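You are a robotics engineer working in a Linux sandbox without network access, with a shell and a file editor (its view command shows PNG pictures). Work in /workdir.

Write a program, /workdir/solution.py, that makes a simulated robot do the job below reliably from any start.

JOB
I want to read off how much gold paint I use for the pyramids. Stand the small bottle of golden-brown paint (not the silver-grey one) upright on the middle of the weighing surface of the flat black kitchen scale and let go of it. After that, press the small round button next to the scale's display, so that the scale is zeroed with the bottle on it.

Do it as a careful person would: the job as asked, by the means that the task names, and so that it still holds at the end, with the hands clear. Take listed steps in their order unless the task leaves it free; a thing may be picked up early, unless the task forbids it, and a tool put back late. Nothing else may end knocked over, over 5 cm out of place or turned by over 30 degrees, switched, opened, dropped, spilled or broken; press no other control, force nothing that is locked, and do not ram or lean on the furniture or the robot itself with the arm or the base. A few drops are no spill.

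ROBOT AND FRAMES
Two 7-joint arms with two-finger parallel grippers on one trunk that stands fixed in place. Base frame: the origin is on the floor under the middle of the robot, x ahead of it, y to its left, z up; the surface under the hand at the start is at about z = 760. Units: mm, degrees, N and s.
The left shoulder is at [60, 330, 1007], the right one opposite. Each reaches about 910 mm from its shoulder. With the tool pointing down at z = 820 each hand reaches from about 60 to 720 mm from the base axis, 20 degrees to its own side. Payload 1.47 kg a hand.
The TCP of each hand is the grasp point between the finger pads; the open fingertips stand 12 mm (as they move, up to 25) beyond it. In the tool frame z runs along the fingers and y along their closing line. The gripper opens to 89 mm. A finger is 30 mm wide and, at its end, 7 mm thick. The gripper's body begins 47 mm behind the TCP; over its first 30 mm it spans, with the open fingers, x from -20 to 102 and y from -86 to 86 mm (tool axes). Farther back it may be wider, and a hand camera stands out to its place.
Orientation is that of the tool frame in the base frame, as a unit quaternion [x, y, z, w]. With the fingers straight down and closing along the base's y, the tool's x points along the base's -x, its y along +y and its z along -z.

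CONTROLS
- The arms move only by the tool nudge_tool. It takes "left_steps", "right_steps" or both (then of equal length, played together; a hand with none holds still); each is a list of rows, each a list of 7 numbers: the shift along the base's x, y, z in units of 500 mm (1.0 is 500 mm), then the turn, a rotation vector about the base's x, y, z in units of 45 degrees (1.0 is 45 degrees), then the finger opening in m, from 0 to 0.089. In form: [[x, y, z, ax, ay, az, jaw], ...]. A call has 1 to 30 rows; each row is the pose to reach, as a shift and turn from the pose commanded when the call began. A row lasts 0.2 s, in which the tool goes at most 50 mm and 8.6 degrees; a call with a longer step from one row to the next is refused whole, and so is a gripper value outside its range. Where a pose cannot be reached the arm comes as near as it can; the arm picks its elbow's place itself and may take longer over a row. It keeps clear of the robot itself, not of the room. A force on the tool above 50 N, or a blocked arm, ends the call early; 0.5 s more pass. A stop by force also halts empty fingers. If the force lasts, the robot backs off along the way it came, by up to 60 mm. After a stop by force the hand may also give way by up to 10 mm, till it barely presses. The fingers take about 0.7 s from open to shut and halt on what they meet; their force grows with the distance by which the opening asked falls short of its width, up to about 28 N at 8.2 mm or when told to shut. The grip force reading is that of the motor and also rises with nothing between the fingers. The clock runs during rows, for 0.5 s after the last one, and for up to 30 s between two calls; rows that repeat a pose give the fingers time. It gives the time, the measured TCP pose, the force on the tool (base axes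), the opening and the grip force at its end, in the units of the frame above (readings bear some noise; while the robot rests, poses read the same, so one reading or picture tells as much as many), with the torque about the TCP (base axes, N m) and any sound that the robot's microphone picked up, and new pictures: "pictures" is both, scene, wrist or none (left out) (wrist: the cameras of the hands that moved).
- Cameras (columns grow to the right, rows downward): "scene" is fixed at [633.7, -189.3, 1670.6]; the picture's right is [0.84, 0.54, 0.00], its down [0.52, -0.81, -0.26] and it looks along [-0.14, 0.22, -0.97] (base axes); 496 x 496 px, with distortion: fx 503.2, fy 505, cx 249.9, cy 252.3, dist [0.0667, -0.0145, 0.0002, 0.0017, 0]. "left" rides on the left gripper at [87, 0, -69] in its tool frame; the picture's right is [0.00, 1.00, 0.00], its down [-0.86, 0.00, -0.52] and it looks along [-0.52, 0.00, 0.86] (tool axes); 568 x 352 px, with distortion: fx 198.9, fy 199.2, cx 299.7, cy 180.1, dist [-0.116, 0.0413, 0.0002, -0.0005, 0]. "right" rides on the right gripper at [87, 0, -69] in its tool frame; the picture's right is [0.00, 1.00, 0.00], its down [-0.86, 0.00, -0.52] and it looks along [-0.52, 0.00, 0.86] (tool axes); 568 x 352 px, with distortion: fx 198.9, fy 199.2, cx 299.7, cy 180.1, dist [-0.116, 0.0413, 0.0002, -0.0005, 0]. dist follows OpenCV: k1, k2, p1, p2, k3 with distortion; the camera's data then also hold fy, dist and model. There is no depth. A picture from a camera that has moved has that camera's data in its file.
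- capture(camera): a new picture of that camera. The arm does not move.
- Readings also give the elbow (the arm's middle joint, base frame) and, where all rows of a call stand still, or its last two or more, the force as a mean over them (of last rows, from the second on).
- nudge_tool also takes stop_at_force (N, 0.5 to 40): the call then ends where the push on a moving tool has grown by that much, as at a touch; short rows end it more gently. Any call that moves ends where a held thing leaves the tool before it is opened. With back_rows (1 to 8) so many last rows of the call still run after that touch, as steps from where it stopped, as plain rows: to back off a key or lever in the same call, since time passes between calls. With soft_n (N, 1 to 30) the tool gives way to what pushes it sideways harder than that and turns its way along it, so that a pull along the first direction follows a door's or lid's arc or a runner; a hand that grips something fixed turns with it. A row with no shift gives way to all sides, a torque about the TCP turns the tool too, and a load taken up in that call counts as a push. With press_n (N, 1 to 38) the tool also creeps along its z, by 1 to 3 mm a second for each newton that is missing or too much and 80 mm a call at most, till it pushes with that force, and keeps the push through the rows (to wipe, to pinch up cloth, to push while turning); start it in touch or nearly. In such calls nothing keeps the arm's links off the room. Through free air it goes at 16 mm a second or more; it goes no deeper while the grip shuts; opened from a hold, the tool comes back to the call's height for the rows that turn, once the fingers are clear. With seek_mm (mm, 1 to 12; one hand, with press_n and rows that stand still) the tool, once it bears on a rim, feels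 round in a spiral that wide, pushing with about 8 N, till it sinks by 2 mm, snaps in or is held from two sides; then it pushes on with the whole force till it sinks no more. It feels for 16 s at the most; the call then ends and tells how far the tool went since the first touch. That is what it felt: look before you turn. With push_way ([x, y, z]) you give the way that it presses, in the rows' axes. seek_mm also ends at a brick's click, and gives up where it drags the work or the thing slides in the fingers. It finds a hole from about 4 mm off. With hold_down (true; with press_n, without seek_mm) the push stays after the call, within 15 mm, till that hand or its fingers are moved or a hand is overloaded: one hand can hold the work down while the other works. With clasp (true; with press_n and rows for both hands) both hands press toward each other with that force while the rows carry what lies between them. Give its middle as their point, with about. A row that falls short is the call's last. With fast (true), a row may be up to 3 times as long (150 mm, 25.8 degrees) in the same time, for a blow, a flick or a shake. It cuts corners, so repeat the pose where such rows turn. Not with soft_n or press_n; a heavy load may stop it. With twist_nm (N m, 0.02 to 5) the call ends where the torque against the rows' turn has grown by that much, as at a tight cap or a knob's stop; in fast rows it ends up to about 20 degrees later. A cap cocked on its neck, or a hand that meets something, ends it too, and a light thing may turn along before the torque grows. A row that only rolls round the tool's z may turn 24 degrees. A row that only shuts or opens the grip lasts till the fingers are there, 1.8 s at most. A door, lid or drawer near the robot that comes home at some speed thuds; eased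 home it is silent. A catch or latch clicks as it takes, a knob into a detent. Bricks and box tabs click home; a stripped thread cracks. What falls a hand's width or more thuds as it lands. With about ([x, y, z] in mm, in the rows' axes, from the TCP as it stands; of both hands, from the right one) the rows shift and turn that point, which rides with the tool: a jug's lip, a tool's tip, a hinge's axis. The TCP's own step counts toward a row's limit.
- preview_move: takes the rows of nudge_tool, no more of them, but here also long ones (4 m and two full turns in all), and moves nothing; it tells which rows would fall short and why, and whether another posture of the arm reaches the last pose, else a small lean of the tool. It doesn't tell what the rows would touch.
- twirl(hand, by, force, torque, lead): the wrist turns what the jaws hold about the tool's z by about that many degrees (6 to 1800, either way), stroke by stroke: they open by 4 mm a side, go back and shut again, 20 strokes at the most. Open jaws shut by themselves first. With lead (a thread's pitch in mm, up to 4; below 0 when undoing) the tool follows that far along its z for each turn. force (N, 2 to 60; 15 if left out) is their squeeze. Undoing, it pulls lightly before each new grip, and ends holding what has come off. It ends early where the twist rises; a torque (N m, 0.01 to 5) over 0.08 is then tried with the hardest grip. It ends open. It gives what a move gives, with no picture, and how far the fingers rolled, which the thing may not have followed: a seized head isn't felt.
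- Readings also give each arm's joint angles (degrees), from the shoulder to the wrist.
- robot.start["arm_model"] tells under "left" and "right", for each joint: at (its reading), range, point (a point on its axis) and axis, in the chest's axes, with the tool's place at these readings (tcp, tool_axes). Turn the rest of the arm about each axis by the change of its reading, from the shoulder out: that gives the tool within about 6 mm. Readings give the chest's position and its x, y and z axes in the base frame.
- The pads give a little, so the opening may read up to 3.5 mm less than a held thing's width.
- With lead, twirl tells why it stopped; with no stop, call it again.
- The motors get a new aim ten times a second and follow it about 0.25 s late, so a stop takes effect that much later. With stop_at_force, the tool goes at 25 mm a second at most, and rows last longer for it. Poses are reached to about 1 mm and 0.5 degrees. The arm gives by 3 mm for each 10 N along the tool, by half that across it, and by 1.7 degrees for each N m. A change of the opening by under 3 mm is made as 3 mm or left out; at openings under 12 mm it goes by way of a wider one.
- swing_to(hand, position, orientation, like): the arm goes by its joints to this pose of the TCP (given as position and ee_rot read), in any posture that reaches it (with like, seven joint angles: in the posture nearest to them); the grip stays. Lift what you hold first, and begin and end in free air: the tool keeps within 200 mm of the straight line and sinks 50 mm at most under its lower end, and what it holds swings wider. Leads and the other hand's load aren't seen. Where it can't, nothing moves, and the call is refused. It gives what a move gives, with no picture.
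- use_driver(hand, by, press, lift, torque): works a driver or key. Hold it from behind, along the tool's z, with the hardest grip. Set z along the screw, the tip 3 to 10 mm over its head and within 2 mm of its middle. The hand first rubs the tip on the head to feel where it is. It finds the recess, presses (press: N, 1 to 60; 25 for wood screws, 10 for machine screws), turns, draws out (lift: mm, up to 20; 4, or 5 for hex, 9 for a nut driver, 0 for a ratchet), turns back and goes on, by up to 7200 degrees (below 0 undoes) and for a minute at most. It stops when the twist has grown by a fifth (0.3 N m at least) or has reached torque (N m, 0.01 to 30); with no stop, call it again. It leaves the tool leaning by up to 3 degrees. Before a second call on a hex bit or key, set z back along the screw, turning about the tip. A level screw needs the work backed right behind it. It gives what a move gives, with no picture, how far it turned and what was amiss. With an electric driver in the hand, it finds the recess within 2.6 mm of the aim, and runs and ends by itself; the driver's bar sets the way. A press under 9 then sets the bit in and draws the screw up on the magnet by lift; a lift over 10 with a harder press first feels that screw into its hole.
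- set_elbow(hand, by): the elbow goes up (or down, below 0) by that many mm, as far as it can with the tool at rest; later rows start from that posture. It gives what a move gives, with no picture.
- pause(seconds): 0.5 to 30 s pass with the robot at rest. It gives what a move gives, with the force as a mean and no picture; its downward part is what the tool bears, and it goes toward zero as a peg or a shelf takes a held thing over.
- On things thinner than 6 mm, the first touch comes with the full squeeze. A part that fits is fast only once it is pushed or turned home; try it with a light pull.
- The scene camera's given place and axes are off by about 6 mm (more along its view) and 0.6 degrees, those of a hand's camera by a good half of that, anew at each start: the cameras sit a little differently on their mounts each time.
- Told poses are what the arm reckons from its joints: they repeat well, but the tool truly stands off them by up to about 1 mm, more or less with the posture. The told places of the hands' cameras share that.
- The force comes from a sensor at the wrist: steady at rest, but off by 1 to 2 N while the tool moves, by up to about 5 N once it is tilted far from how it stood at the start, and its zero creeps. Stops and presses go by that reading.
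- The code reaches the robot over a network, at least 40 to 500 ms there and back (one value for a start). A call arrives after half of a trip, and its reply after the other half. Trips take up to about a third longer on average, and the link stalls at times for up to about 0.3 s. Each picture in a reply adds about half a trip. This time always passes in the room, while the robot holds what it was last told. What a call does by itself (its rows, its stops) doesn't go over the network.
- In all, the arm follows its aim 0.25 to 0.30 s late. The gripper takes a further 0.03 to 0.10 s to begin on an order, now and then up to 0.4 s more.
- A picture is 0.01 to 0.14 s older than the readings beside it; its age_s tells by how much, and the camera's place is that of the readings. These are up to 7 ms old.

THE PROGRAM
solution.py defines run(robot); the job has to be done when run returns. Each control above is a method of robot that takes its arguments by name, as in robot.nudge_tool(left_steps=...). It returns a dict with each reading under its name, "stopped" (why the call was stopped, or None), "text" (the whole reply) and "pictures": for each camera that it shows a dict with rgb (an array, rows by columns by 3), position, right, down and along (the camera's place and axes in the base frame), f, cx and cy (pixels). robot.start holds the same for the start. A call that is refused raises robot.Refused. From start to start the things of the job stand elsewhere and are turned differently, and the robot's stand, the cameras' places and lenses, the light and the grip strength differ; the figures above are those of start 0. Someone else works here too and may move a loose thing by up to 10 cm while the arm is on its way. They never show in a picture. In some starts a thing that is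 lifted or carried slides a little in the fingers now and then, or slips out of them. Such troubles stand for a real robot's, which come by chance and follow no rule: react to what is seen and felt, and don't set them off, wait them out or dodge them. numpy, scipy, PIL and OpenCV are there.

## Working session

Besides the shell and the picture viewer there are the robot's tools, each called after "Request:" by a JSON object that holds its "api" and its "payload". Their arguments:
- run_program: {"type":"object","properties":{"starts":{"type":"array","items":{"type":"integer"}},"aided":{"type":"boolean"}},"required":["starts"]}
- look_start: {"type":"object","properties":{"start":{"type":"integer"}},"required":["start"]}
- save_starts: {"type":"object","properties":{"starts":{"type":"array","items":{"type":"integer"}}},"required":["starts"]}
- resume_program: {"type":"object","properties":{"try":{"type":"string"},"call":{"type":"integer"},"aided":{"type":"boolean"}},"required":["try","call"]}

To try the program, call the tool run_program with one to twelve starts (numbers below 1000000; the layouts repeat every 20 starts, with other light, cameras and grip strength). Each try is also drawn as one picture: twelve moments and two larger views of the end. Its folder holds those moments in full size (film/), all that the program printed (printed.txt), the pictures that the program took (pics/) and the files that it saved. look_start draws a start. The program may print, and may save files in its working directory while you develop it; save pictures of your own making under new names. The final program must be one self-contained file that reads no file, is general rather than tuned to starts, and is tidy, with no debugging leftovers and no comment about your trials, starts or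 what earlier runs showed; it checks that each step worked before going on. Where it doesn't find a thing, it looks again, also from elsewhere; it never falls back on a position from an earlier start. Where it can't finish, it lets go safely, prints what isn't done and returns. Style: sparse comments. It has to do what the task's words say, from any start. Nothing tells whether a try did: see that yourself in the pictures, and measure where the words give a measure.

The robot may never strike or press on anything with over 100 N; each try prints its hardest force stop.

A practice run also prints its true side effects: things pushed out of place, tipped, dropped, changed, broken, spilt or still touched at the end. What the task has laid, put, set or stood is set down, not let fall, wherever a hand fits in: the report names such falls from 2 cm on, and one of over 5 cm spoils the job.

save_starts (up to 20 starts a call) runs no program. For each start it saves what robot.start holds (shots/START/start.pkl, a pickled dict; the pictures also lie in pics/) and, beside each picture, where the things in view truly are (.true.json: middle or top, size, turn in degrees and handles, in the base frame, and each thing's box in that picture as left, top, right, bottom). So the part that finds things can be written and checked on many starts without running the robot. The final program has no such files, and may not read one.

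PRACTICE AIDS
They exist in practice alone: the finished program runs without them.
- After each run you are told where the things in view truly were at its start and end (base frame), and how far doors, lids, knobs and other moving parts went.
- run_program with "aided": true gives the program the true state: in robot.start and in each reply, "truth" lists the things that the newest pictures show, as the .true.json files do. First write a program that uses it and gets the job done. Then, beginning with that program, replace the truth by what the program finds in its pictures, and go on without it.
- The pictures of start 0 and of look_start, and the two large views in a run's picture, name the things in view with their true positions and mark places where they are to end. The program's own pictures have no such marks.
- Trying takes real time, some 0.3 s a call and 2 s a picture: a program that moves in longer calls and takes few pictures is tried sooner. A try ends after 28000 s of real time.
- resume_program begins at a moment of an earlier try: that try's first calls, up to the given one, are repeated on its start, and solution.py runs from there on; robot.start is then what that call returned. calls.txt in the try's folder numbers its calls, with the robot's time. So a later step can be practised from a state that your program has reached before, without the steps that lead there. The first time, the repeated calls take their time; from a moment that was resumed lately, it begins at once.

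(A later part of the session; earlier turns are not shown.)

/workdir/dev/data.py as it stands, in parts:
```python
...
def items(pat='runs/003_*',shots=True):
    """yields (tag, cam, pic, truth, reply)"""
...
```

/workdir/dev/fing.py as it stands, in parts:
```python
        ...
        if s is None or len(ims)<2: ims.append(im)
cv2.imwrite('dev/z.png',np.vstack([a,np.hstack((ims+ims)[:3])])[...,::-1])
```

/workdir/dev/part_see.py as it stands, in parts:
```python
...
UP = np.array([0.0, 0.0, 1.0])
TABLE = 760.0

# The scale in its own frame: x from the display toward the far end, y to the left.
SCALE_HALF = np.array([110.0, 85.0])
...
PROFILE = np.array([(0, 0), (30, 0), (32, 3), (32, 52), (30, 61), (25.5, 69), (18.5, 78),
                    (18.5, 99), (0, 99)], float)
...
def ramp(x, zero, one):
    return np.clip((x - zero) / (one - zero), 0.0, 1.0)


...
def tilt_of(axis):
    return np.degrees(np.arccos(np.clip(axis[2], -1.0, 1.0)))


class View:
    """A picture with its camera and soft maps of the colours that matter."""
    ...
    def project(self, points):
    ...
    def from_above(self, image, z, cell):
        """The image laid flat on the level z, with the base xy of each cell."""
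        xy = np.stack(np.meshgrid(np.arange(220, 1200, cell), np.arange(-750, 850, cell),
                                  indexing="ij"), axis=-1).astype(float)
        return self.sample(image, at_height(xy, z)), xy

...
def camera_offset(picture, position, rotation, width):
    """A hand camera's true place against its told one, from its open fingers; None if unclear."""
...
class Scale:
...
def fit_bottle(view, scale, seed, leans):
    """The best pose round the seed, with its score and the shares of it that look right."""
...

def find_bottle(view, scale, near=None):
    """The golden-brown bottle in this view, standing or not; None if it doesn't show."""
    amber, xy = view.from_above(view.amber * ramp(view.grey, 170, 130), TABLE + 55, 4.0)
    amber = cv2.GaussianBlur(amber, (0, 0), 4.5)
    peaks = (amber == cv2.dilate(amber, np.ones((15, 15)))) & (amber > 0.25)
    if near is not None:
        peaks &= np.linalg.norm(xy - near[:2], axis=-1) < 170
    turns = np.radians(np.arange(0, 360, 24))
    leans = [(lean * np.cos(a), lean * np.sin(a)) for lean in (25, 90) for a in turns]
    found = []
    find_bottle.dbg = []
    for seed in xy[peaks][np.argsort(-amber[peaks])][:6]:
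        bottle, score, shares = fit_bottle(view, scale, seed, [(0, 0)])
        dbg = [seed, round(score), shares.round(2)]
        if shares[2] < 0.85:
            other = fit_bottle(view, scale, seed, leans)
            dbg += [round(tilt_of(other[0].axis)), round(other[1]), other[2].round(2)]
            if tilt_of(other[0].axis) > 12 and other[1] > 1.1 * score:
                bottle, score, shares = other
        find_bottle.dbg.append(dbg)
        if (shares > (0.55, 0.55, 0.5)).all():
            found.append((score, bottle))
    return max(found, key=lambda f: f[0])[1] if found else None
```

```bash
cd /workdir && cat dev/aided.py dev/logwrap.py dev/data.py dev/ev_bottle.py dev/sheet.py dev/kin.py
```

```text
import numpy as np
from scipy.spatial.transform import Rotation as Rot

def tool(yaw, pitch):
    y,p=np.radians([yaw,pitch])
    z=np.array([np.cos(y)*np.cos(p),np.sin(y)*np.cos(p),-np.sin(p)])
    x=np.array([np.cos(y)*np.sin(p),np.sin(y)*np.sin(p),np.cos(p)])
    return np.c_[x,np.cross(z,x),z]
FLIP=np.diag([-1.,-1,1])
def run(robot):
    S={'r':robot.start}; T=robot.T
    def pose(h): return np.array(S['r'][h+'_position']),Rot.from_quat(S['r'][h+'_ee_rot']).as_matrix()
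    def move(h,p,R,jaw,step=30,**kw):
        p0,R0=pose(h); d=p-p0; w=Rot.from_matrix(R@R0.T).as_rotvec(degrees=True)
        n=int(max(1,np.ceil(np.linalg.norm(d)/step),np.ceil(np.linalg.norm(w)/8)))
        rows=[[*(d*k/n/500),*(w*k/n/45),jaw] for k in range(1,n+1)]
        S['r']=robot.nudge_tool(**{h+'_steps':rows},**kw); return S['r']
    def swing(h,p,R,like=None):
        kw={'like':like} if like is not None else {}
        S['r']=robot.swing_to(hand=h,position=p.tolist(),orientation=Rot.from_matrix(R).as_quat().tolist(),**kw)
    cap=lambda c: robot.capture(camera=c)
    B=lambda: np.array(T['gold paint bottle']['centre'])
    G=lambda: np.array(T['kitchen scale pan']['top'])
    b=B(); g=G()
    H='left' if b[1]>0 else 'right'; O='right' if H=='left' else 'left'; sg=1 if H=='left' else -1
    sh=np.array([60,330*sg,1007.])
    bear=lambda p: np.degrees(np.arctan2(*(p-sh)[1::-1]))
    swing(O,np.array([g[0]-90,g[1]-sg*260,1000.]),tool(sg*60,75)@FLIP); cap(O)
    def over():
        g=G(); R=tool(bear(g),45); return np.r_[g[:2]-90*R[:2,2]/np.linalg.norm(R[:2,2]),1000],R
    p,R=over(); swing(H,p,R,like=[-bear(g)*sg,10,0,130,0,0,0]); cap(H); cap('scene')
    for att in range(4):
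        for d in (130,65,0):
            for _ in range(3):
                b=B(); R=tool(bear(b),30); P=np.r_[b[:2],b[2]+5]
                move(H,P-R[:,2]*d,R,.089,pictures='wrist',**({'stop_at_force':8} if d==0 else {}))
                if np.linalg.norm(B()-b)<4: break
        if T['gold paint bottle']['tilt']>5: print('TILTED'); return
        move(H,P,R,.054)
        r=move(H,np.r_[P[:2],852],R,.054,step=15,pictures='wrist'); cap(O)
        if r[H+'_width']>58:
            g=G(); R=tool(bear(g),30); r=move(H,np.r_[g[:2],852],R,.054,step=25,pictures='both'); cap(O)
        if r[H+'_width']>58:
            g=G(); r=move(H,np.r_[g[:2],820],R,.054,step=3,stop_at_force=3,pictures='wrist')
        ok=r[H+'_width']>58
        p,R=pose(H)
        move(H,p,R,.089,pictures='wrist')
        move(H,p-R[:,2]*100,R,.089,pictures='both'); cap(O)
        p,R=over(); move(H,p,R,.089,pictures='wrist')
        if np.linalg.norm((B()-G())[:2])<8: break
    btn=np.array(T['kitchen scale tare button']['handles'][0])
    R3=tool(-10*sg,90)@FLIP
    swing(H,btn+[0,0,200],R3)
    move(H,btn+[0,0,110],R3,0.0,pictures='wrist')
    move(H,btn+[0,0,35],R3,0.0)
    move(H,btn+[0,0,14],R3,0.0,step=2,stop_at_force=10)
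    move(H,btn+[0,0,110],R3,0.0,pictures='both')


# ---- development harness ----
import pickle as _pk
class _Log:
    def __init__(s, robot):
        s._r=robot; s.start=robot.start; s.Refused=robot.Refused; s.n=0; s.rec=[]; s.T={}
        s._note('start',{},robot.start)
    def _note(s,name,kw,r):
        for t in r.get('truth') or []: s.T[t['name']]=t
        seen={t['name']:t for t in r.get('truth') or []}
        s.rec.append(dict(n=s.n,name=name,kw=kw,reply={k:v for k,v in r.items() if k!='truth'},truth=seen))
        h='left' if ('left_steps' in kw or kw.get('hand')=='left' or kw.get('camera')=='left') else 'right'
        msg=f"[{s.n}] {name} {h if name!='capture' else kw['camera']}"
        if h+'_position' in r: msg+=f" t={r['time']} p={r[h+'_position']} F={r[h+'_wrist_force']} w={r[h+'_width']} g={r[h+'_grip_force']}"
        if 'heard' in r: msg+=f" HEARD {r['heard']}"
        if r.get('stopped'): msg+=' STOP '+r['stopped'][:130]
        b=seen.get('gold paint bottle'); k=seen.get('kitchen scale')
        if b: msg+=f" | B {b['centre']} tilt {b['tilt']}"
        if k: msg+=f" | S {k['centre'][:2]} {k['yaw']}"
        open('log.txt','a').write(msg+'\n')
    def __getattr__(s,name):
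        f=getattr(s._r,name)
        def g(**kw):
            s.n+=1
            try: r=f(**kw)
            except s.Refused as e:
                print(f'[{s.n}] {name} REFUSED',e); raise
            s._note(name,kw,r); return r
        return g
_run=run
def run(robot):
    L=_Log(robot)
    try: _run(L)
    finally: _pk.dump(L.rec,open('rec.pkl','wb'))
import pickle,glob,json,numpy as np
def items(pat='runs/003_*',shots=True):
    """yields (tag, cam, pic, truth, reply)"""
    if shots:
        for d in sorted(glob.glob('shots/*'),key=lambda s:int(s.split('/')[1])):
            st=pickle.load(open(d+'/start.pkl','rb')); T={}
            for c in st['pictures']:
                for t in json.load(open(f'{d}/pics/000_{c}.true.json'))['things']: T[t['name']]=t
            for c,p in st['pictures'].items(): yield d,c,p,T,st
    for f in sorted(glob.glob(pat+'/rec.pkl')):
        T={};last=None
        for r in pickle.load(open(f,'rb')):
            T={**T,**r['truth']}
            if 'left_position' in r['reply']: last=r['reply']
            if r['n']==0: continue
            for c,p in (r['reply'].get('pictures') or {}).items(): yield f.split('/')[1]+':%d'%r['n'],c,p,T,last
import sys,time,collections; sys.path.insert(0,'dev')
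from part_see import *; from data import items
G=collections.defaultdict(list); cal={}
np.set_printoptions(precision=2,suppress=True,linewidth=200)
t0=time.time();n=0;worst=[]
for tag,c,p,T,r in items():
    t=T['kitchen scale']; true=Scale(t['centre'][:2],t['yaw']+90)
    step=tag.split(':')[1] if ':' in tag else 'start'; key=(tag.split(':')[0],c)
    if c!='scene' and key not in cal and r[c+'_width']>88:
        o=camera_offset(p,np.array(r[c+'_position']),Rotation.from_quat(r[c+'_ee_rot']).as_matrix(),r[c+'_width'])
        if o is not None: cal[key]=o
    if step!='start' and (any(k in tag for k in ('t9:','t18:','t19:')) or step not in ('2','4','6','7','8','16','17','18','20')): continue
    if step=='start' and c!='scene' and int(tag.split('/')[1])>=10: continue
    v=View(p,cal.get(key,np.zeros(3))); b=find_bottle(v,true); n+=1
    B=np.array(T['gold paint bottle']['centre'])-[0,0,2]
    e=None if b is None else np.r_[b.middle-B,tilt_of(b.axis)]
    own=[d for d in find_bottle.dbg if np.linalg.norm(d[0]-B[:2])<45]
    if e is not None and (np.linalg.norm(e[:2])>(30 if c=='scene' else 10) or e[3]>0): print('BAD',tag,c,e,own)
    G[step,'scene' if c=='scene' else 'hand'].append((tag,e,own[0][2] if own else np.full(3,np.nan)))
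    for d in find_bottle.dbg:
        if np.linalg.norm(d[0]-B[:2])>70:
            for sh in (d[2],d[-1]): worst.append(((sh-[.55,.55,.5]).min(),tag,c,d[0]-true.centre,sh))
for k,v in G.items():
    e=np.array([x[1] for x in v if x[1] is not None]); d=np.array([x[2] for x in v])
    print(k,len(e),'/',len(v),*(['mean',e.mean(0)[:2],'sd',e.std(0)[:2]] if len(e) else []),'shares min',np.nanmin(d,0),'med',np.nanmedian(d,0))
for w in sorted(worst,key=lambda w:-w[0])[:8]: print(w[1:])
print((time.time()-t0)/n)
import sys,glob,cv2,numpy as np,os
def sheet(files,out,n=3,scale=1):
    ims=[]
    for f in files:
        im=cv2.imread(f)
        if im.shape[0]!=352: 
            im=cv2.resize(im,(352,352),interpolation=cv2.INTER_AREA); im=np.pad(im,((0,0),(0,216),(0,0)))
        cv2.putText(im,os.path.basename(f)[:-4],(5,20),0,0.6,(255,255,0),2); ims.append(im)
    while len(ims)%n: ims.append(np.zeros_like(ims[0]))
    m=np.vstack([np.hstack(ims[r:r+n]) for r in range(0,len(ims),n)])
    cv2.imwrite(out,cv2.resize(m,None,fx=scale,fy=scale,interpolation=cv2.INTER_AREA))
if __name__=='__main__':
    sheet(sys.argv[1:],'dev/sheet.png')
import pickle, json, numpy as np
from scipy.spatial.transform import Rotation as Rot
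from scipy.optimize import least_squares
class Arm:
    def __init__(s,st,h):
        m=st['arm_model'][h]; s.at=np.array(m['at']); s.rng=np.array(m['range']); 
        c=np.array(st['chest position']); A=np.array(st['chest axes']).T
        s.pt=np.array(m['point'])@A.T+c; s.ax=np.array(m['axis'])@A.T; s.ax/=np.linalg.norm(s.ax,axis=1)[:,None]
        s.tcp=A@np.array(m['tcp'])+c; s.R=A@np.array(m['tool_axes']).T
    def fk(s,q,pts=False):
        R=np.eye(3);t=np.zeros(3);P=[]
        for i in range(7):
            P.append(R@s.pt[i]+t)
            r=Rot.from_rotvec(s.ax[i]*np.radians(q[i]-s.at[i])).as_matrix()
            t=t+R@(s.pt[i]-r@s.pt[i]);R=R@r
        if pts: return np.array(P)
        return R@s.tcp+t,R@s.R
    def ik(s,p,R,q0):
        def f(q):
            a,b=s.fk(q); return np.r_[a-p,200*Rot.from_matrix(b@R.T).as_rotvec(),0.003*(q-q0)]
        r=least_squares(f,q0,bounds=(s.rng[:,0],s.rng[:,1]))
        return r.x,np.linalg.norm(r.fun[:6])
def side(yaw,pitch):
    y,p=np.radians([yaw,pitch])
    z=np.array([np.cos(y)*np.cos(p),np.sin(y)*np.cos(p),-np.sin(p)])
    x=np.array([np.cos(y)*np.sin(p),np.sin(y)*np.sin(p),np.cos(p)])
    return np.c_[x,np.cross(z,x),z]
if __name__=='__main__':
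    np.set_printoptions(precision=0,suppress=True,linewidth=200)
    for s in range(20):
        st=pickle.load(open(f'shots/{s}/start.pkl','rb'))
        T={t['name']:t for t in json.load(open(f'shots/{s}/pics/000_scene.true.json'))['things']}
        b=np.array(T['gold paint bottle']['centre']); g=np.array(T['kitchen scale pan']['top'])
        h='left' if b[1]>0 else 'right'
        A=Arm(st,h); sh=A.pt[0]
        yaw=np.degrees(np.arctan2(*(b-sh)[1::-1]))
        out=[]
        q0=A.at.copy(); q0[6]=0; q0[2]=0;q0[4]=0; q0[0]=yaw*A.ax[0][2]
        for p in (20,25,30,35,40,45,50):
            q,e=A.ik(np.r_[b[:2],815],side(yaw,p),q0); out.append(round(e,1))
            if p==30: q30=q
        yg=np.degrees(np.arctan2(*(g-sh)[1::-1]))
        q,e=A.ik(np.r_[g[:2],833],side(yg,30),q0)
        print(s,h,round(np.linalg.norm(np.r_[b[:2],815]-sh)),np.array(out),q30,'place',q,round(e,1),A.fk(q,True)[[3,4],2])
```

```bash
cd /workdir && nproc && ls runs/003_start18 runs/003_start18/pics && python3 dev/sheet.py $(ls runs/003_start7/pics/*.png | head -24) && cat runs/003_start18/printed.txt | cut -c1-260
```

```text
2
runs/003_start18:
calls.txt
film
film.png
pics
printed.txt
rec.pkl
solution.py

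runs/003_start18/pics:
000_left.json
000_left.png
000_right.json
000_right.png
000_scene.json
000_scene.png
003_left.json
003_left.png
005_right.json
005_right.png
006_scene.json
006_scene.png
007_right.json
007_right.png
008_right.json
008_right.png
009_right.json
009_right.png
012_right.json
012_right.png
013_left.json
013_left.png
014_right.json
014_right.png
015_right.json
015_right.png
015_scene.json
015_scene.png
016_left.json
016_left.png
017_right.json
017_right.png
018_right.json
018_right.png
020_right.json
020_right.png
021_right.json
021_right.png
024_right.json
024_right.png
025_left.json
025_left.png
026_right.json
026_right.png
026_scene.json
026_scene.png
027_left.json
027_left.png
028_right.json
028_right.png
029_right.json
029_right.png
030_right.json
030_right.png
030_scene.json
030_scene.png
031_left.json
031_left.png
032_right.json
032_right.png
035_right.json
035_right.png
039_right.json
039_right.png
039_scene.json
039_scene.png
[0] start right t=0.0 p=[413.1, -208.5, 1086.6] F=[0.0, 0.0, 0.0] w=88.7 g=0.1 | B [794.0, -83.0, 807.0] tilt 0 | S [560.0, -50.0] -90.0
[1] swing_to left t=5.6 p=[487.9, 209.8, 1000.4] F=[0.0, -0.2, -0.2] w=88.7 g=0.1 | B [794.0, -83.0, 807.0] tilt 0 | S [560.0, -50.0] -90.0
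[2] capture left | B [794.0, -83.0, 807.0] tilt 0 | S [560.0, -50.0] -90.0
[3] swing_to right t=9.7 p=[498.2, -92.4, 999.4] F=[-0.2, 0.4, 0.2] w=88.7 g=0.0 | B [794.0, -83.0, 807.0] tilt 0 | S [560.0, -50.0] -90.0
[4] capture right | B [794.0, -83.0, 807.0] tilt 0 | S [560.0, -50.0] -90.0
[5] capture scene | B [794.0, -83.0, 807.0] tilt 0 | S [560.0, -50.0] -90.0
[6] nudge_tool right t=12.8 p=[688.0, -119.1, 877.5] F=[-0.4, 0.5, 0.6] w=88.7 g=0.0 | B [794.0, -83.0, 807.0] tilt 0 | S [560.0, -50.0] -90.0
[7] nudge_tool right t=14.2 p=[741.2, -101.4, 844.7] F=[-0.2, 0.5, 0.3] w=88.7 g=0.1 | B [794.0, -83.0, 807.0] tilt 0 | S [560.0, -50.0] -90.0
[8] nudge_tool right t=17.7 p=[792.8, -82.6, 812.3] F=[-0.1, 0.2, 0.4] w=88.7 g=0.0 | B [794.0, -83.0, 807.0] tilt 0 | S [560.0, -50.0] -90.0
[9] nudge_tool right t=19.3 p=[794.9, -83.1, 812.6] F=[-0.6, 0.2, 1.0] w=63.3 g=20.8 | B [795.0, -83.0, 807.0] tilt 0 | S [560.0, -50.0] -90.0
[10] nudge_tool right t=20.8 p=[793.4, -83.1, 851.3] F=[-0.2, 0.6, -0.1] w=54.0 g=0.1 STOP stopped in row 3 (right hand): the held thing left the tool; the commanded pose is now the measured one | B [794.0, -82.0, 807.0] tilt 0 | S [560.0, -50.0] -90.0
[11] capture left | B [794.0, -82.0, 807.0] tilt 0 | S [560.0, -50.0] -90.0
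[12] nudge_tool right t=22.7 p=[793.5, -83.0, 851.1] F=[-0.2, 0.7, 0.0] w=88.7 g=0.1 | B [794.0, -82.0, 807.0] tilt 0 | S [560.0, -50.0] -90.0
[13] nudge_tool right t=24.5 p=[710.6, -110.2, 900.5] F=[-0.6, 0.4, 0.1] w=88.7 g=0.0 | B [794.0, -82.0, 807.0] tilt 0 | S [560.0, -50.0] -90.0
[14] capture left | B [794.0, -82.0, 807.0] tilt 0 | S [560.0, -50.0] -90.0
[15] nudge_tool right t=27.7 p=[498.5, -92.4, 1000.5] F=[-0.8, 0.0, 0.7] w=88.7 g=0.0 | B [794.0, -82.0, 807.0] tilt 0 | S [560.0, -50.0] -90.0
[16] nudge_tool right t=30.3 p=[688.7, -117.7, 876.8] F=[-0.2, 0.3, -0.3] w=88.7 g=0.2 | B [794.0, -82.0, 807.0] tilt 0 | S [560.0, -50.0] -90.0
[17] nudge_tool right t=31.8 p=[739.8, -100.8, 844.9] F=[-0.8, 0.7, 0.2] w=88.7 g=0.1 | B [794.0, -82.0, 807.0] tilt 0 | S [560.0, -50.0] -90.0
[18] nudge_tool right t=35.3 p=[794.1, -82.3, 812.1] F=[-0.4, 0.4, 0.3] w=88.7 g=0.1 | B [794.0, -82.0, 807.0] tilt 0 | S [560.0, -50.0] -90.0
[19] nudge_tool right t=36.4 p=[794.1, -81.2, 811.7] F=[-0.4, 0.6, 0.6] w=62.9 g=20.4 | B [794.0, -81.0, 807.0] tilt 0 | S [560.0, -50.0] -90.0
[20] nudge_tool right t=38.0 p=[793.7, -82.8, 851.2] F=[-0.1, 0.5, -1.2] w=62.9 g=20.2 | B [794.0, -83.0, 847.0] tilt 0 | S [560.0, -50.0] -90.0
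[21] capture left | B [794.0, -82.0, 847.0] tilt 0 | S [560.0, -50.0] -90.0
[22] nudge_tool right t=41.0 p=[578.6, -50.2, 852.4] F=[-0.1, 0.3, -1.1] w=62.9 g=19.8 | B [579.0, -50.0, 848.0] tilt 0 | S [560.0, -50.0] -90.0
[23] capture left | B [578.0, -50.0, 849.0] tilt 0 | S [560.0, -50.0] -90.0
[24] nudge_tool right t=44.4 p=[578.5, -49.5, 829.5] F=[-0.5, 0.4, -0.3] w=62.9 g=20.3 STOP stopped in row 10 (right hand): the force on the tool changed by as much as was asked; the commanded pose now lies on the row's li | B [579.0, -50.0, 825.0] tilt 0 | S 
[25] nudge_tool right t=45.9 p=[577.7, -49.2, 829.9] F=[-0.4, 0.2, 0.2] w=88.7 g=0.0 | B [579.0, -50.0, 825.0] tilt 0 | S [560.0, -50.0] -90.0
[26] nudge_tool right t=47.6 p=[502.0, -91.2, 879.1] F=[0.0, 0.6, 0.9] w=88.7 g=0.1 | B [579.0, -50.0, 825.0] tilt 0 | S [560.0, -50.0] -90.0
[27] capture left | B [579.0, -50.0, 825.0] tilt 0 | S [560.0, -50.0] -90.0
[28] nudge_tool right t=50.0 p=[498.8, -92.3, 999.9] F=[-0.3, 0.6, 0.6] w=88.7 g=0.0 | B [579.0, -50.0, 825.0] tilt 0 | S [560.0, -50.0] -90.0
[29] swing_to right t=54.0 p=[474.2, -105.2, 980.8] F=[-0.1, -0.3, -0.1] w=88.7 g=0.0 | B [579.0, -50.0, 825.0] tilt 0 | S [560.0, -50.0] -90.0
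[30] nudge_tool right t=55.3 p=[474.3, -105.2, 891.1] F=[0.1, -0.1, -0.3] w=0.0 g=15.5 | B [579.0, -50.0, 825.0] tilt 0 | S [560.0, -50.0] -90.0
[31] nudge_tool right t=56.8 p=[473.4, -104.3, 816.2] F=[-0.1, -0.1, -0.1] w=0.0 g=15.6 | B [579.0, -50.0, 825.0] tilt 0 | S [560.0, -50.0] -90.0
[32] nudge_tool right t=59.8 p=[474.7, -104.7, 803.8] F=[-0.1, -0.8, 2.4] w=0.0 g=18.0 HEARD click STOP stopped in row 11 (right hand): the force on the tool changed by as much as was asked; the commanded pose now lies on the row's li | B [579.0, -50.0, 825.0]
[33] nudge_tool right t=61.2 p=[472.7, -105.1, 890.5] F=[-0.2, 0.0, 0.3] w=0.0 g=14.5 | B [579.0, -50.0, 825.0] tilt 0 | S [560.0, -50.0] -90.0
```

View /workdir/dev/sheet.png

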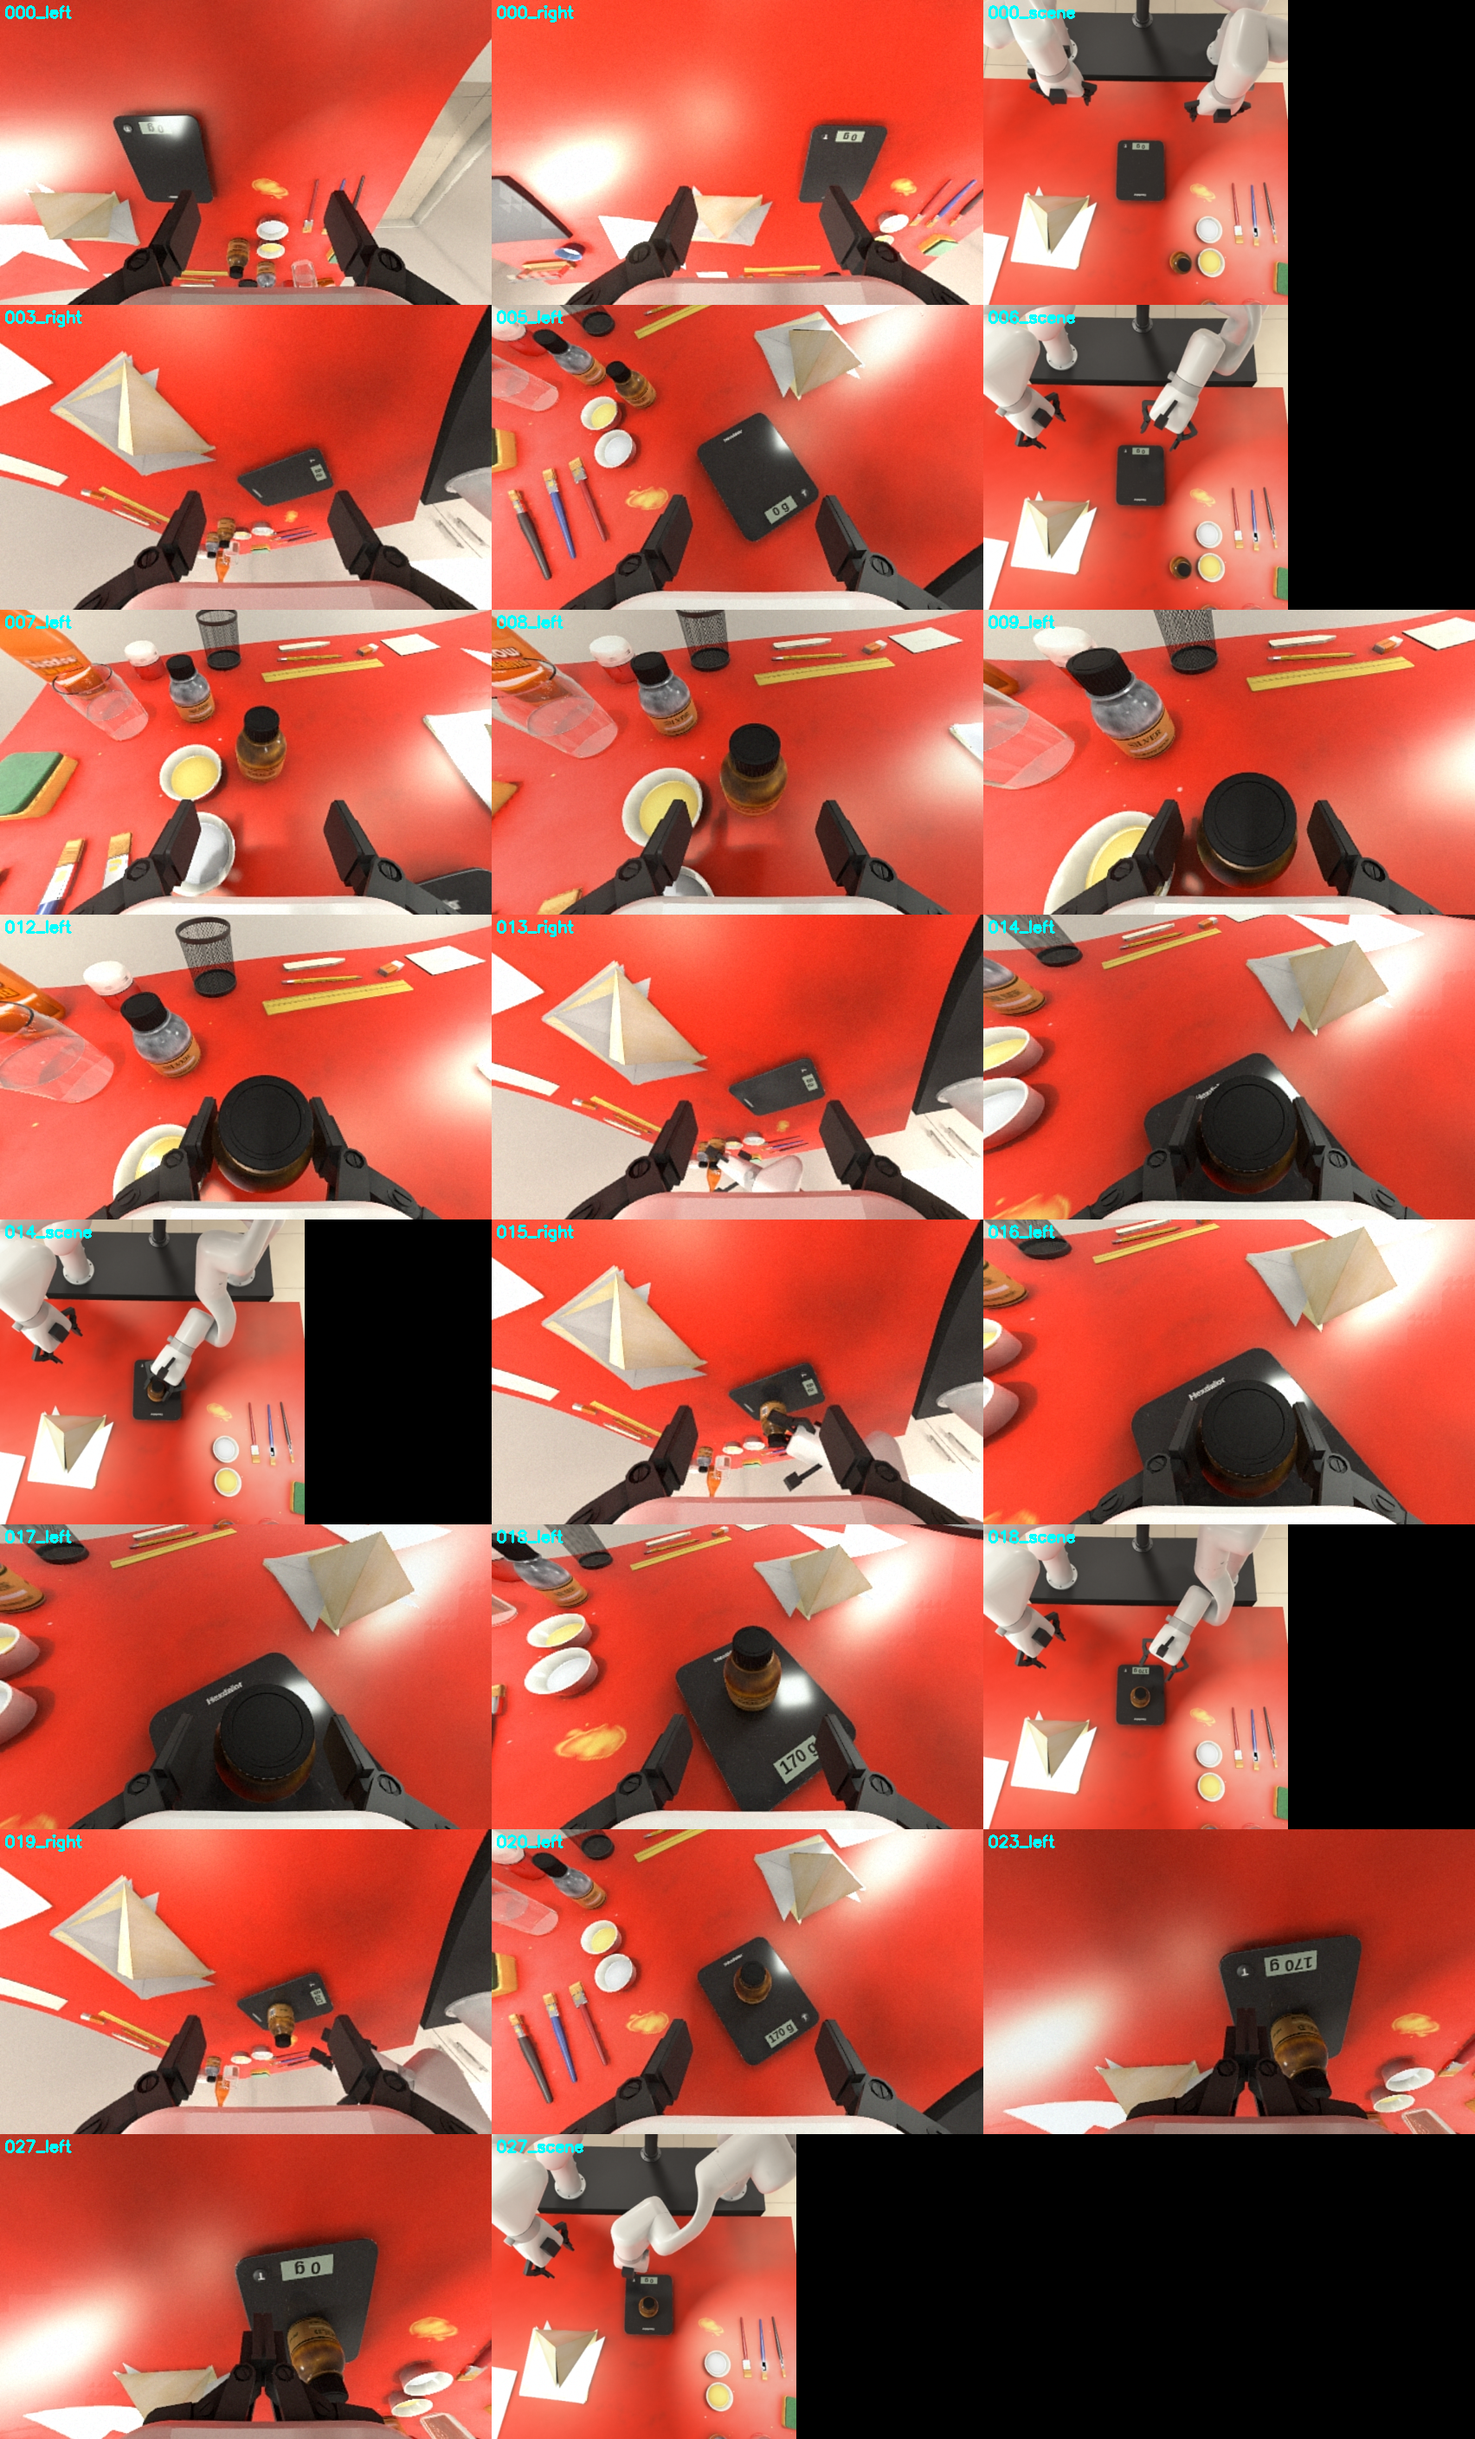

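```bash
cd /workdir && python3 - <<'EOF'
s=open('dev/part_see.py').read()
i=s.index('def find_bottle')
s=s[:i]+'''def find_bottle(view, scale, near=None, lying=False):
    """The golden-brown bottle in this view, standing or else lying; None if it doesn't show."""
    amber, xy = view.from_above(view.amber * ramp(view.grey, 170, 130), TABLE + 55, 4.0)
    amber = cv2.GaussianBlur(amber, (0, 0), 4.5)
    peaks = (amber == cv2.dilate(amber, np.ones((15, 15)))) & (amber > 0.25)
    peaks &= np.minimum(*(np.linalg.norm(xy - s, axis=-1) for s in SHOULDERS.values())) < 1000
    if near is not None:
        peaks &= np.linalg.norm(xy - near[:2], axis=-1) < 170
    turns = np.radians(np.arange(0, 360, 24))
    leans = 90 * np.c_[np.cos(turns), np.sin(turns)] if lying else [(0, 0)]
    fits = [fit_bottle(view, scale, seed, leans) for seed in xy[peaks][np.argsort(-amber[peaks])][:5]]
    find_bottle.dbg = fits
    fits = [fit for fit in fits if (fit[2] > (0.55, 0.4, 0.5)).all()]
    return max(fits, key=lambda fit: fit[1])[0] if fits else None
'''
s=s.replace('TABLE = 760.0\n','TABLE = 760.0\nSHOULDERS = {"left": np.array([60.0, 330.0]), "right": np.array([60.0, -330.0])}\n')
open('dev/part_see.py','w').write(s)
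EOF
cat > dev/ev_bottle.py <<'EOF'
import sys,time,collections; sys.path.insert(0,'dev')
from part_see import *; from data import items
G=collections.defaultdict(list); cal={}
np.set_printoptions(precision=2,suppress=True,linewidth=200)
t0=time.time();n=0;worst=[]
for tag,c,p,T,r in items():
    t=T['kitchen scale']; true=Scale(t['centre'][:2],t['yaw']+90)
    step=tag.split(':')[1] if ':' in tag else 'start'; key=(tag.split(':')[0],c)
    if c!='scene' and key not in cal and r[c+'_width']>88:
        o=camera_offset(p,np.array(r[c+'_position']),Rotation.from_quat(r[c+'_ee_rot']).as_matrix(),r[c+'_width'])
        if o is not None: cal[key]=o
    if step!='start' and (any(k in tag for k in ('t9:','t18:','t19:')) or step not in ('2','4','6','7','8','16','17','18','20')): continue
    v=View(p,cal.get(key,np.zeros(3))); b=find_bottle(v,true); n+=1
    B=np.array(T['gold paint bottle']['centre'])-[0,0,2]
    e=None if b is None else np.r_[b.middle-B,tilt_of(b.axis)]
    own=[d for d in find_bottle.dbg if np.linalg.norm((d[0].middle-B)[:2])<35]
    if e is not None and (np.linalg.norm(e[:2])>(30 if c=='scene' else 10) or e[3]>0): print('BAD',tag,c,e,[(round(o[1]),o[2]) for o in own])
    G[step,'scene' if c=='scene' else 'hand'].append((tag,e,own[0][2] if own else np.full(3,np.nan),own[0][1] if own else np.nan))
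    for d in find_bottle.dbg:
        if np.linalg.norm((d[0].middle-B)[:2])>45:
            worst.append(((d[2]-[.55,.4,.5]).min(),tag,c,(d[0].middle[:2]-true.centre).round(),round(d[1]),d[2]))
for k,v in G.items():
    e=np.array([x[1] for x in v if x[1] is not None]); d=np.array([x[2] for x in v]); sc=np.array([x[3] for x in v])
    print(k,len(e),'/',len(v),*(['mean',e.mean(0)[:2],'sd',e.std(0)[:2]] if len(e) else []),'shares min',np.nanmin(d,0),'med',np.nanmedian(d,0),'score',np.nanmin(sc).round(),np.nanmedian(sc).round())
for w in sorted(worst,key=lambda w:-w[0])[:8]: print(w[1:])
print((time.time()-t0)/n)
EOF
python3 dev/ev_bottle.py 2>&1 | grep -v -i warn
```

```text
BAD shots/22 left [11.5 -5.   0.   0. ] [(4974, array([0.98, 0.66, 0.85]))]
BAD shots/28 left [-13.   3.   0.   0.] [(3649, array([0.89, 0.6 , 0.62])), (2457, array([0.57, 0.29, 0.42]))]
BAD shots/34 right [-184.5 -573.5    0.     0. ] []
BAD 003_start2:17 right [ -1.5 -10.5   0.    0. ] [(3797, array([0.95, 0.51, 0.65]))]
('start', 'scene') 40 / 40 mean [-2.58 -1.93] sd [8.26 6.32] shares min [0.89 0.53 0.59] med [0.94 0.74 0.71] score 2203.0 2648.0
('start', 'hand') 40 / 80 mean [ -3.96 -17.46] sd [29.31 89.07] shares min [ 0.08  0.   -0.1 ] med [0.87 0.6  0.66] score -560.0 3808.0
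('2', 'hand') 4 / 7 mean [4. 0.] sd [2.37 2.62] shares min [0.86 0.43 0.66] med [0.9  0.5  0.69] score 3887.0 4067.0
('4', 'hand') 6 / 7 mean [ 4.67 -0.5 ] sd [2.54 0.96] shares min [0.87 0.1  0.62] med [0.9  0.7  0.76] score 3273.0 4003.0
('6', 'hand') 7 / 7 mean [ 2.57 -0.14] sd [0.62 0.95] shares min [0.9  0.79 0.72] med [0.93 0.81 0.79] score 3763.0 4116.0
('7', 'hand') 7 / 7 mean [ 2.07 -0.43] sd [1.27 1.12] shares min [0.93 0.84 0.79] med [0.95 0.87 0.81] score 3836.0 4012.0
('8', 'hand') 2 / 7 mean [ 0.75 -0.75] sd [0.25 0.25] shares min [0.5  1.   0.77] med [0.7  1.   0.85] score 3514.0 3758.0
('16', 'scene') 7 / 7 mean [ 0.43 -2.86] sd [8.37 4.76] shares min [0.96 0.64 0.73] med [0.97 0.84 0.84] score 2664.0 2982.0
('16', 'hand') 7 / 7 mean [0.43 0.21] sd [1.12 1.13] shares min [0.96 0.83 0.81] med [0.98 0.87 0.87] score 4175.0 4430.0
('17', 'hand') 7 / 7 mean [-1.07 -5.71] sd [1.08 4.66] shares min [0.93 0.45 0.64] med [0.94 0.54 0.72] score 3734.0 4187.0
('18', 'hand') 7 / 7 mean [ 4.21 -0.43] sd [0.65 1.76] shares min [0.94 0.94 0.92] med [0.96 0.96 0.93] score 3476.0 3585.0
('20', 'hand') 6 / 7 mean [ 0.08 -1.25] sd [1.99 0.75] shares min [0.57 0.76 0.43] med [0.93 0.91 0.85] score 2519.0 4976.0
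('shots/34', 'right', array([ 200., -554.]), 2987, array([0.82, 0.42, 0.51]))
('shots/15', 'right', array([ 226., -471.]), 2409, array([0.48, 0.86, 0.42]))
('shots/15', 'right', array([ 301., -471.]), 2425, array([0.65, 0.61, 0.42]))
('shots/20', 'right', array([ 237., -493.]), 2411, array([0.58, 0.75, 0.41]))
('shots/37', 'right', array([ 316., -510.]), 2333, array([0.73, 0.41, 0.4 ]))
('shots/27', 'right', array([ 322., -498.]), 2264, array([0.68, 0.54, 0.39]))
('shots/39', 'left', array([ 220., -552.]), 2282, array([0.7 , 0.58, 0.39]))
('shots/34', 'right', array([ 352., -620.]), 2241, array([0.69, 0.53, 0.38]))
0.17054920196533202
```

```bash
cd /workdir && cat > dev/ov.py <<'EOF'
import sys; sys.path.insert(0,'dev')
from part_see import *; from data import items
cal={}; tiles=[]
for tag,c,p,T,r in items(shots=False):
    step=tag.split(':')[1]; key=(tag.split(':')[0],c)
    if c!='scene' and key not in cal and r[c+'_width']>88:
        o=camera_offset(p,np.array(r[c+'_position']),Rotation.from_quat(r[c+'_ee_rot']).as_matrix(),r[c+'_width'])
        if o is not None: cal[key]=o
    if c=='scene' or not any(k in tag for k in ('t1:','t4:','t12:')) or step not in ('4','6','7','16','18'): continue
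    v=View(p,cal.get(key,np.zeros(3))); B=np.array(T['gold paint bottle']['centre'])-[0,0,47]
    r0,c0=v.project(B+[0,0,50]); d=np.linalg.norm(B+[0,0,50]-v.eye); h=75*200/d; k=150/h
    M=np.array([[k,0,150-k*c0],[0,k,150-k*r0]])
    im=cv2.warpAffine((255*(p['rgb']/255.)**.6).astype(np.uint8)[...,::-1],M,(300,300),flags=cv2.INTER_CUBIC).copy()
    for rr,hh in PROFILE[[2,3,5,6,7]]:
        a=np.linspace(0,2*np.pi,40); q=v.project(B+np.c_[rr*np.cos(a),rr*np.sin(a),np.full(40,hh)])
        for y,x in q.T: cv2.circle(im,(int(round(k*x+M[0,2])),int(round(k*y+M[1,2]))),1,(255,255,0) if hh>70 else (0,255,0),-1)
    cv2.putText(im,tag[4:],(3,15),0,.5,(255,255,255),1); tiles.append(im)
cv2.imwrite('dev/z.png',np.vstack([np.hstack(tiles[i:i+5]) for i in range(0,15,5)]))
EOF
python3 dev/ov.py
```

```text
(no output)
```

View /workdir/dev/z.png

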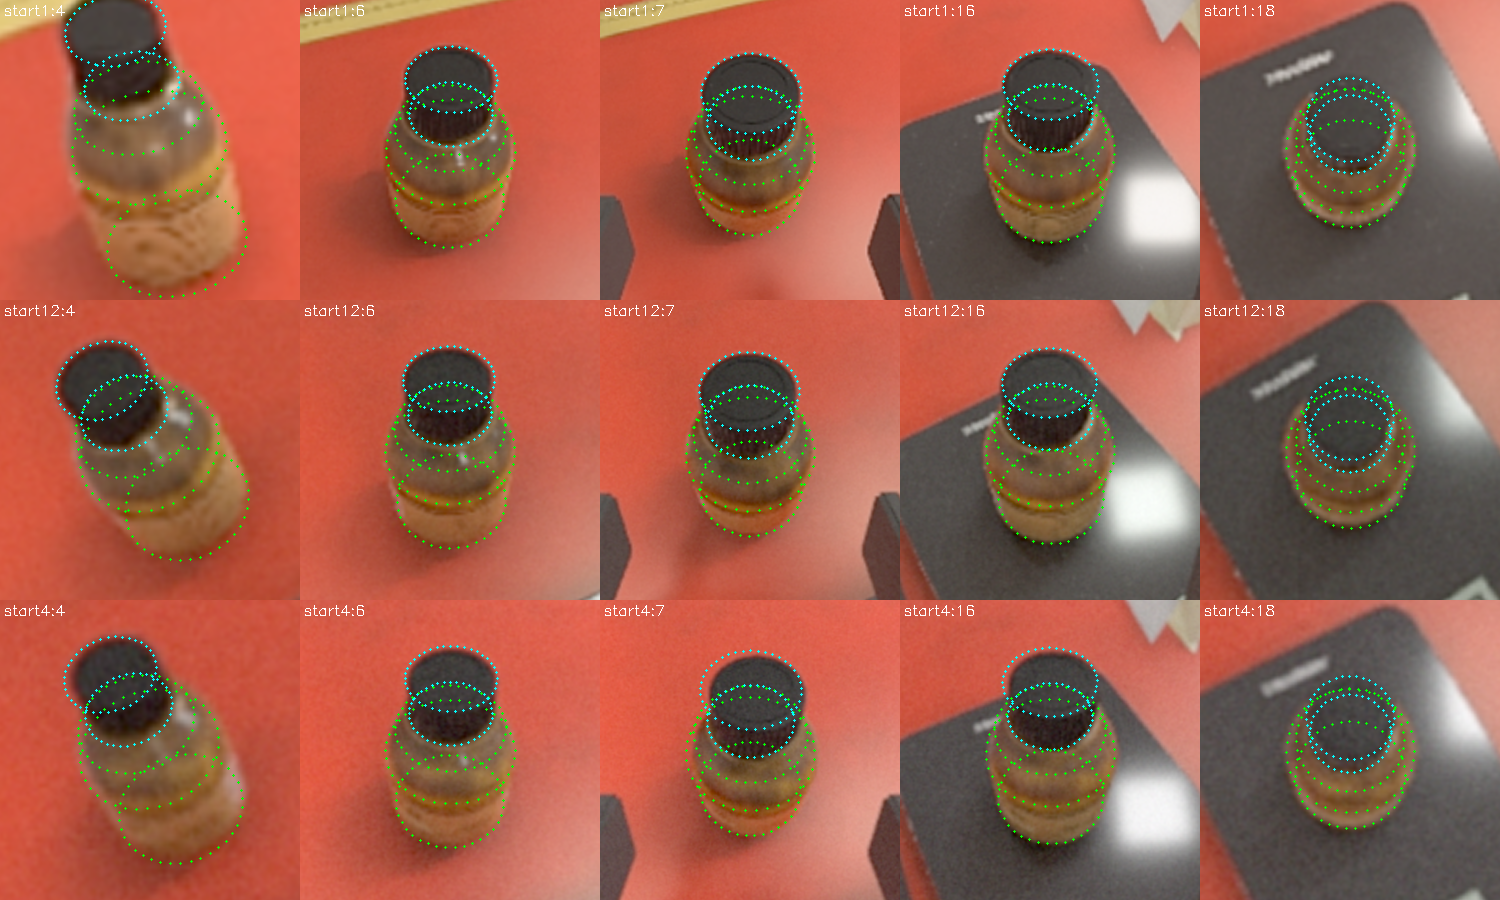

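```bash
cd /workdir && sed -e 's|im=cv2.warpAffine(.*|im=cv2.warpAffine((255*np.dstack([v.black,v.amber,v.table])).astype(np.uint8),M,(300,300),flags=cv2.INTER_LINEAR).copy()|' -e 's/(255,255,0) if hh>70 else (0,255,0)/(255,255,255)/' -e 's/PROFILE\[\[2,3,5,6,7\]\]/PROFILE[[2,3,7]]/' dev/ov.py > dev/ov2.py && python3 dev/ov2.py
```

```text
(no output)
```

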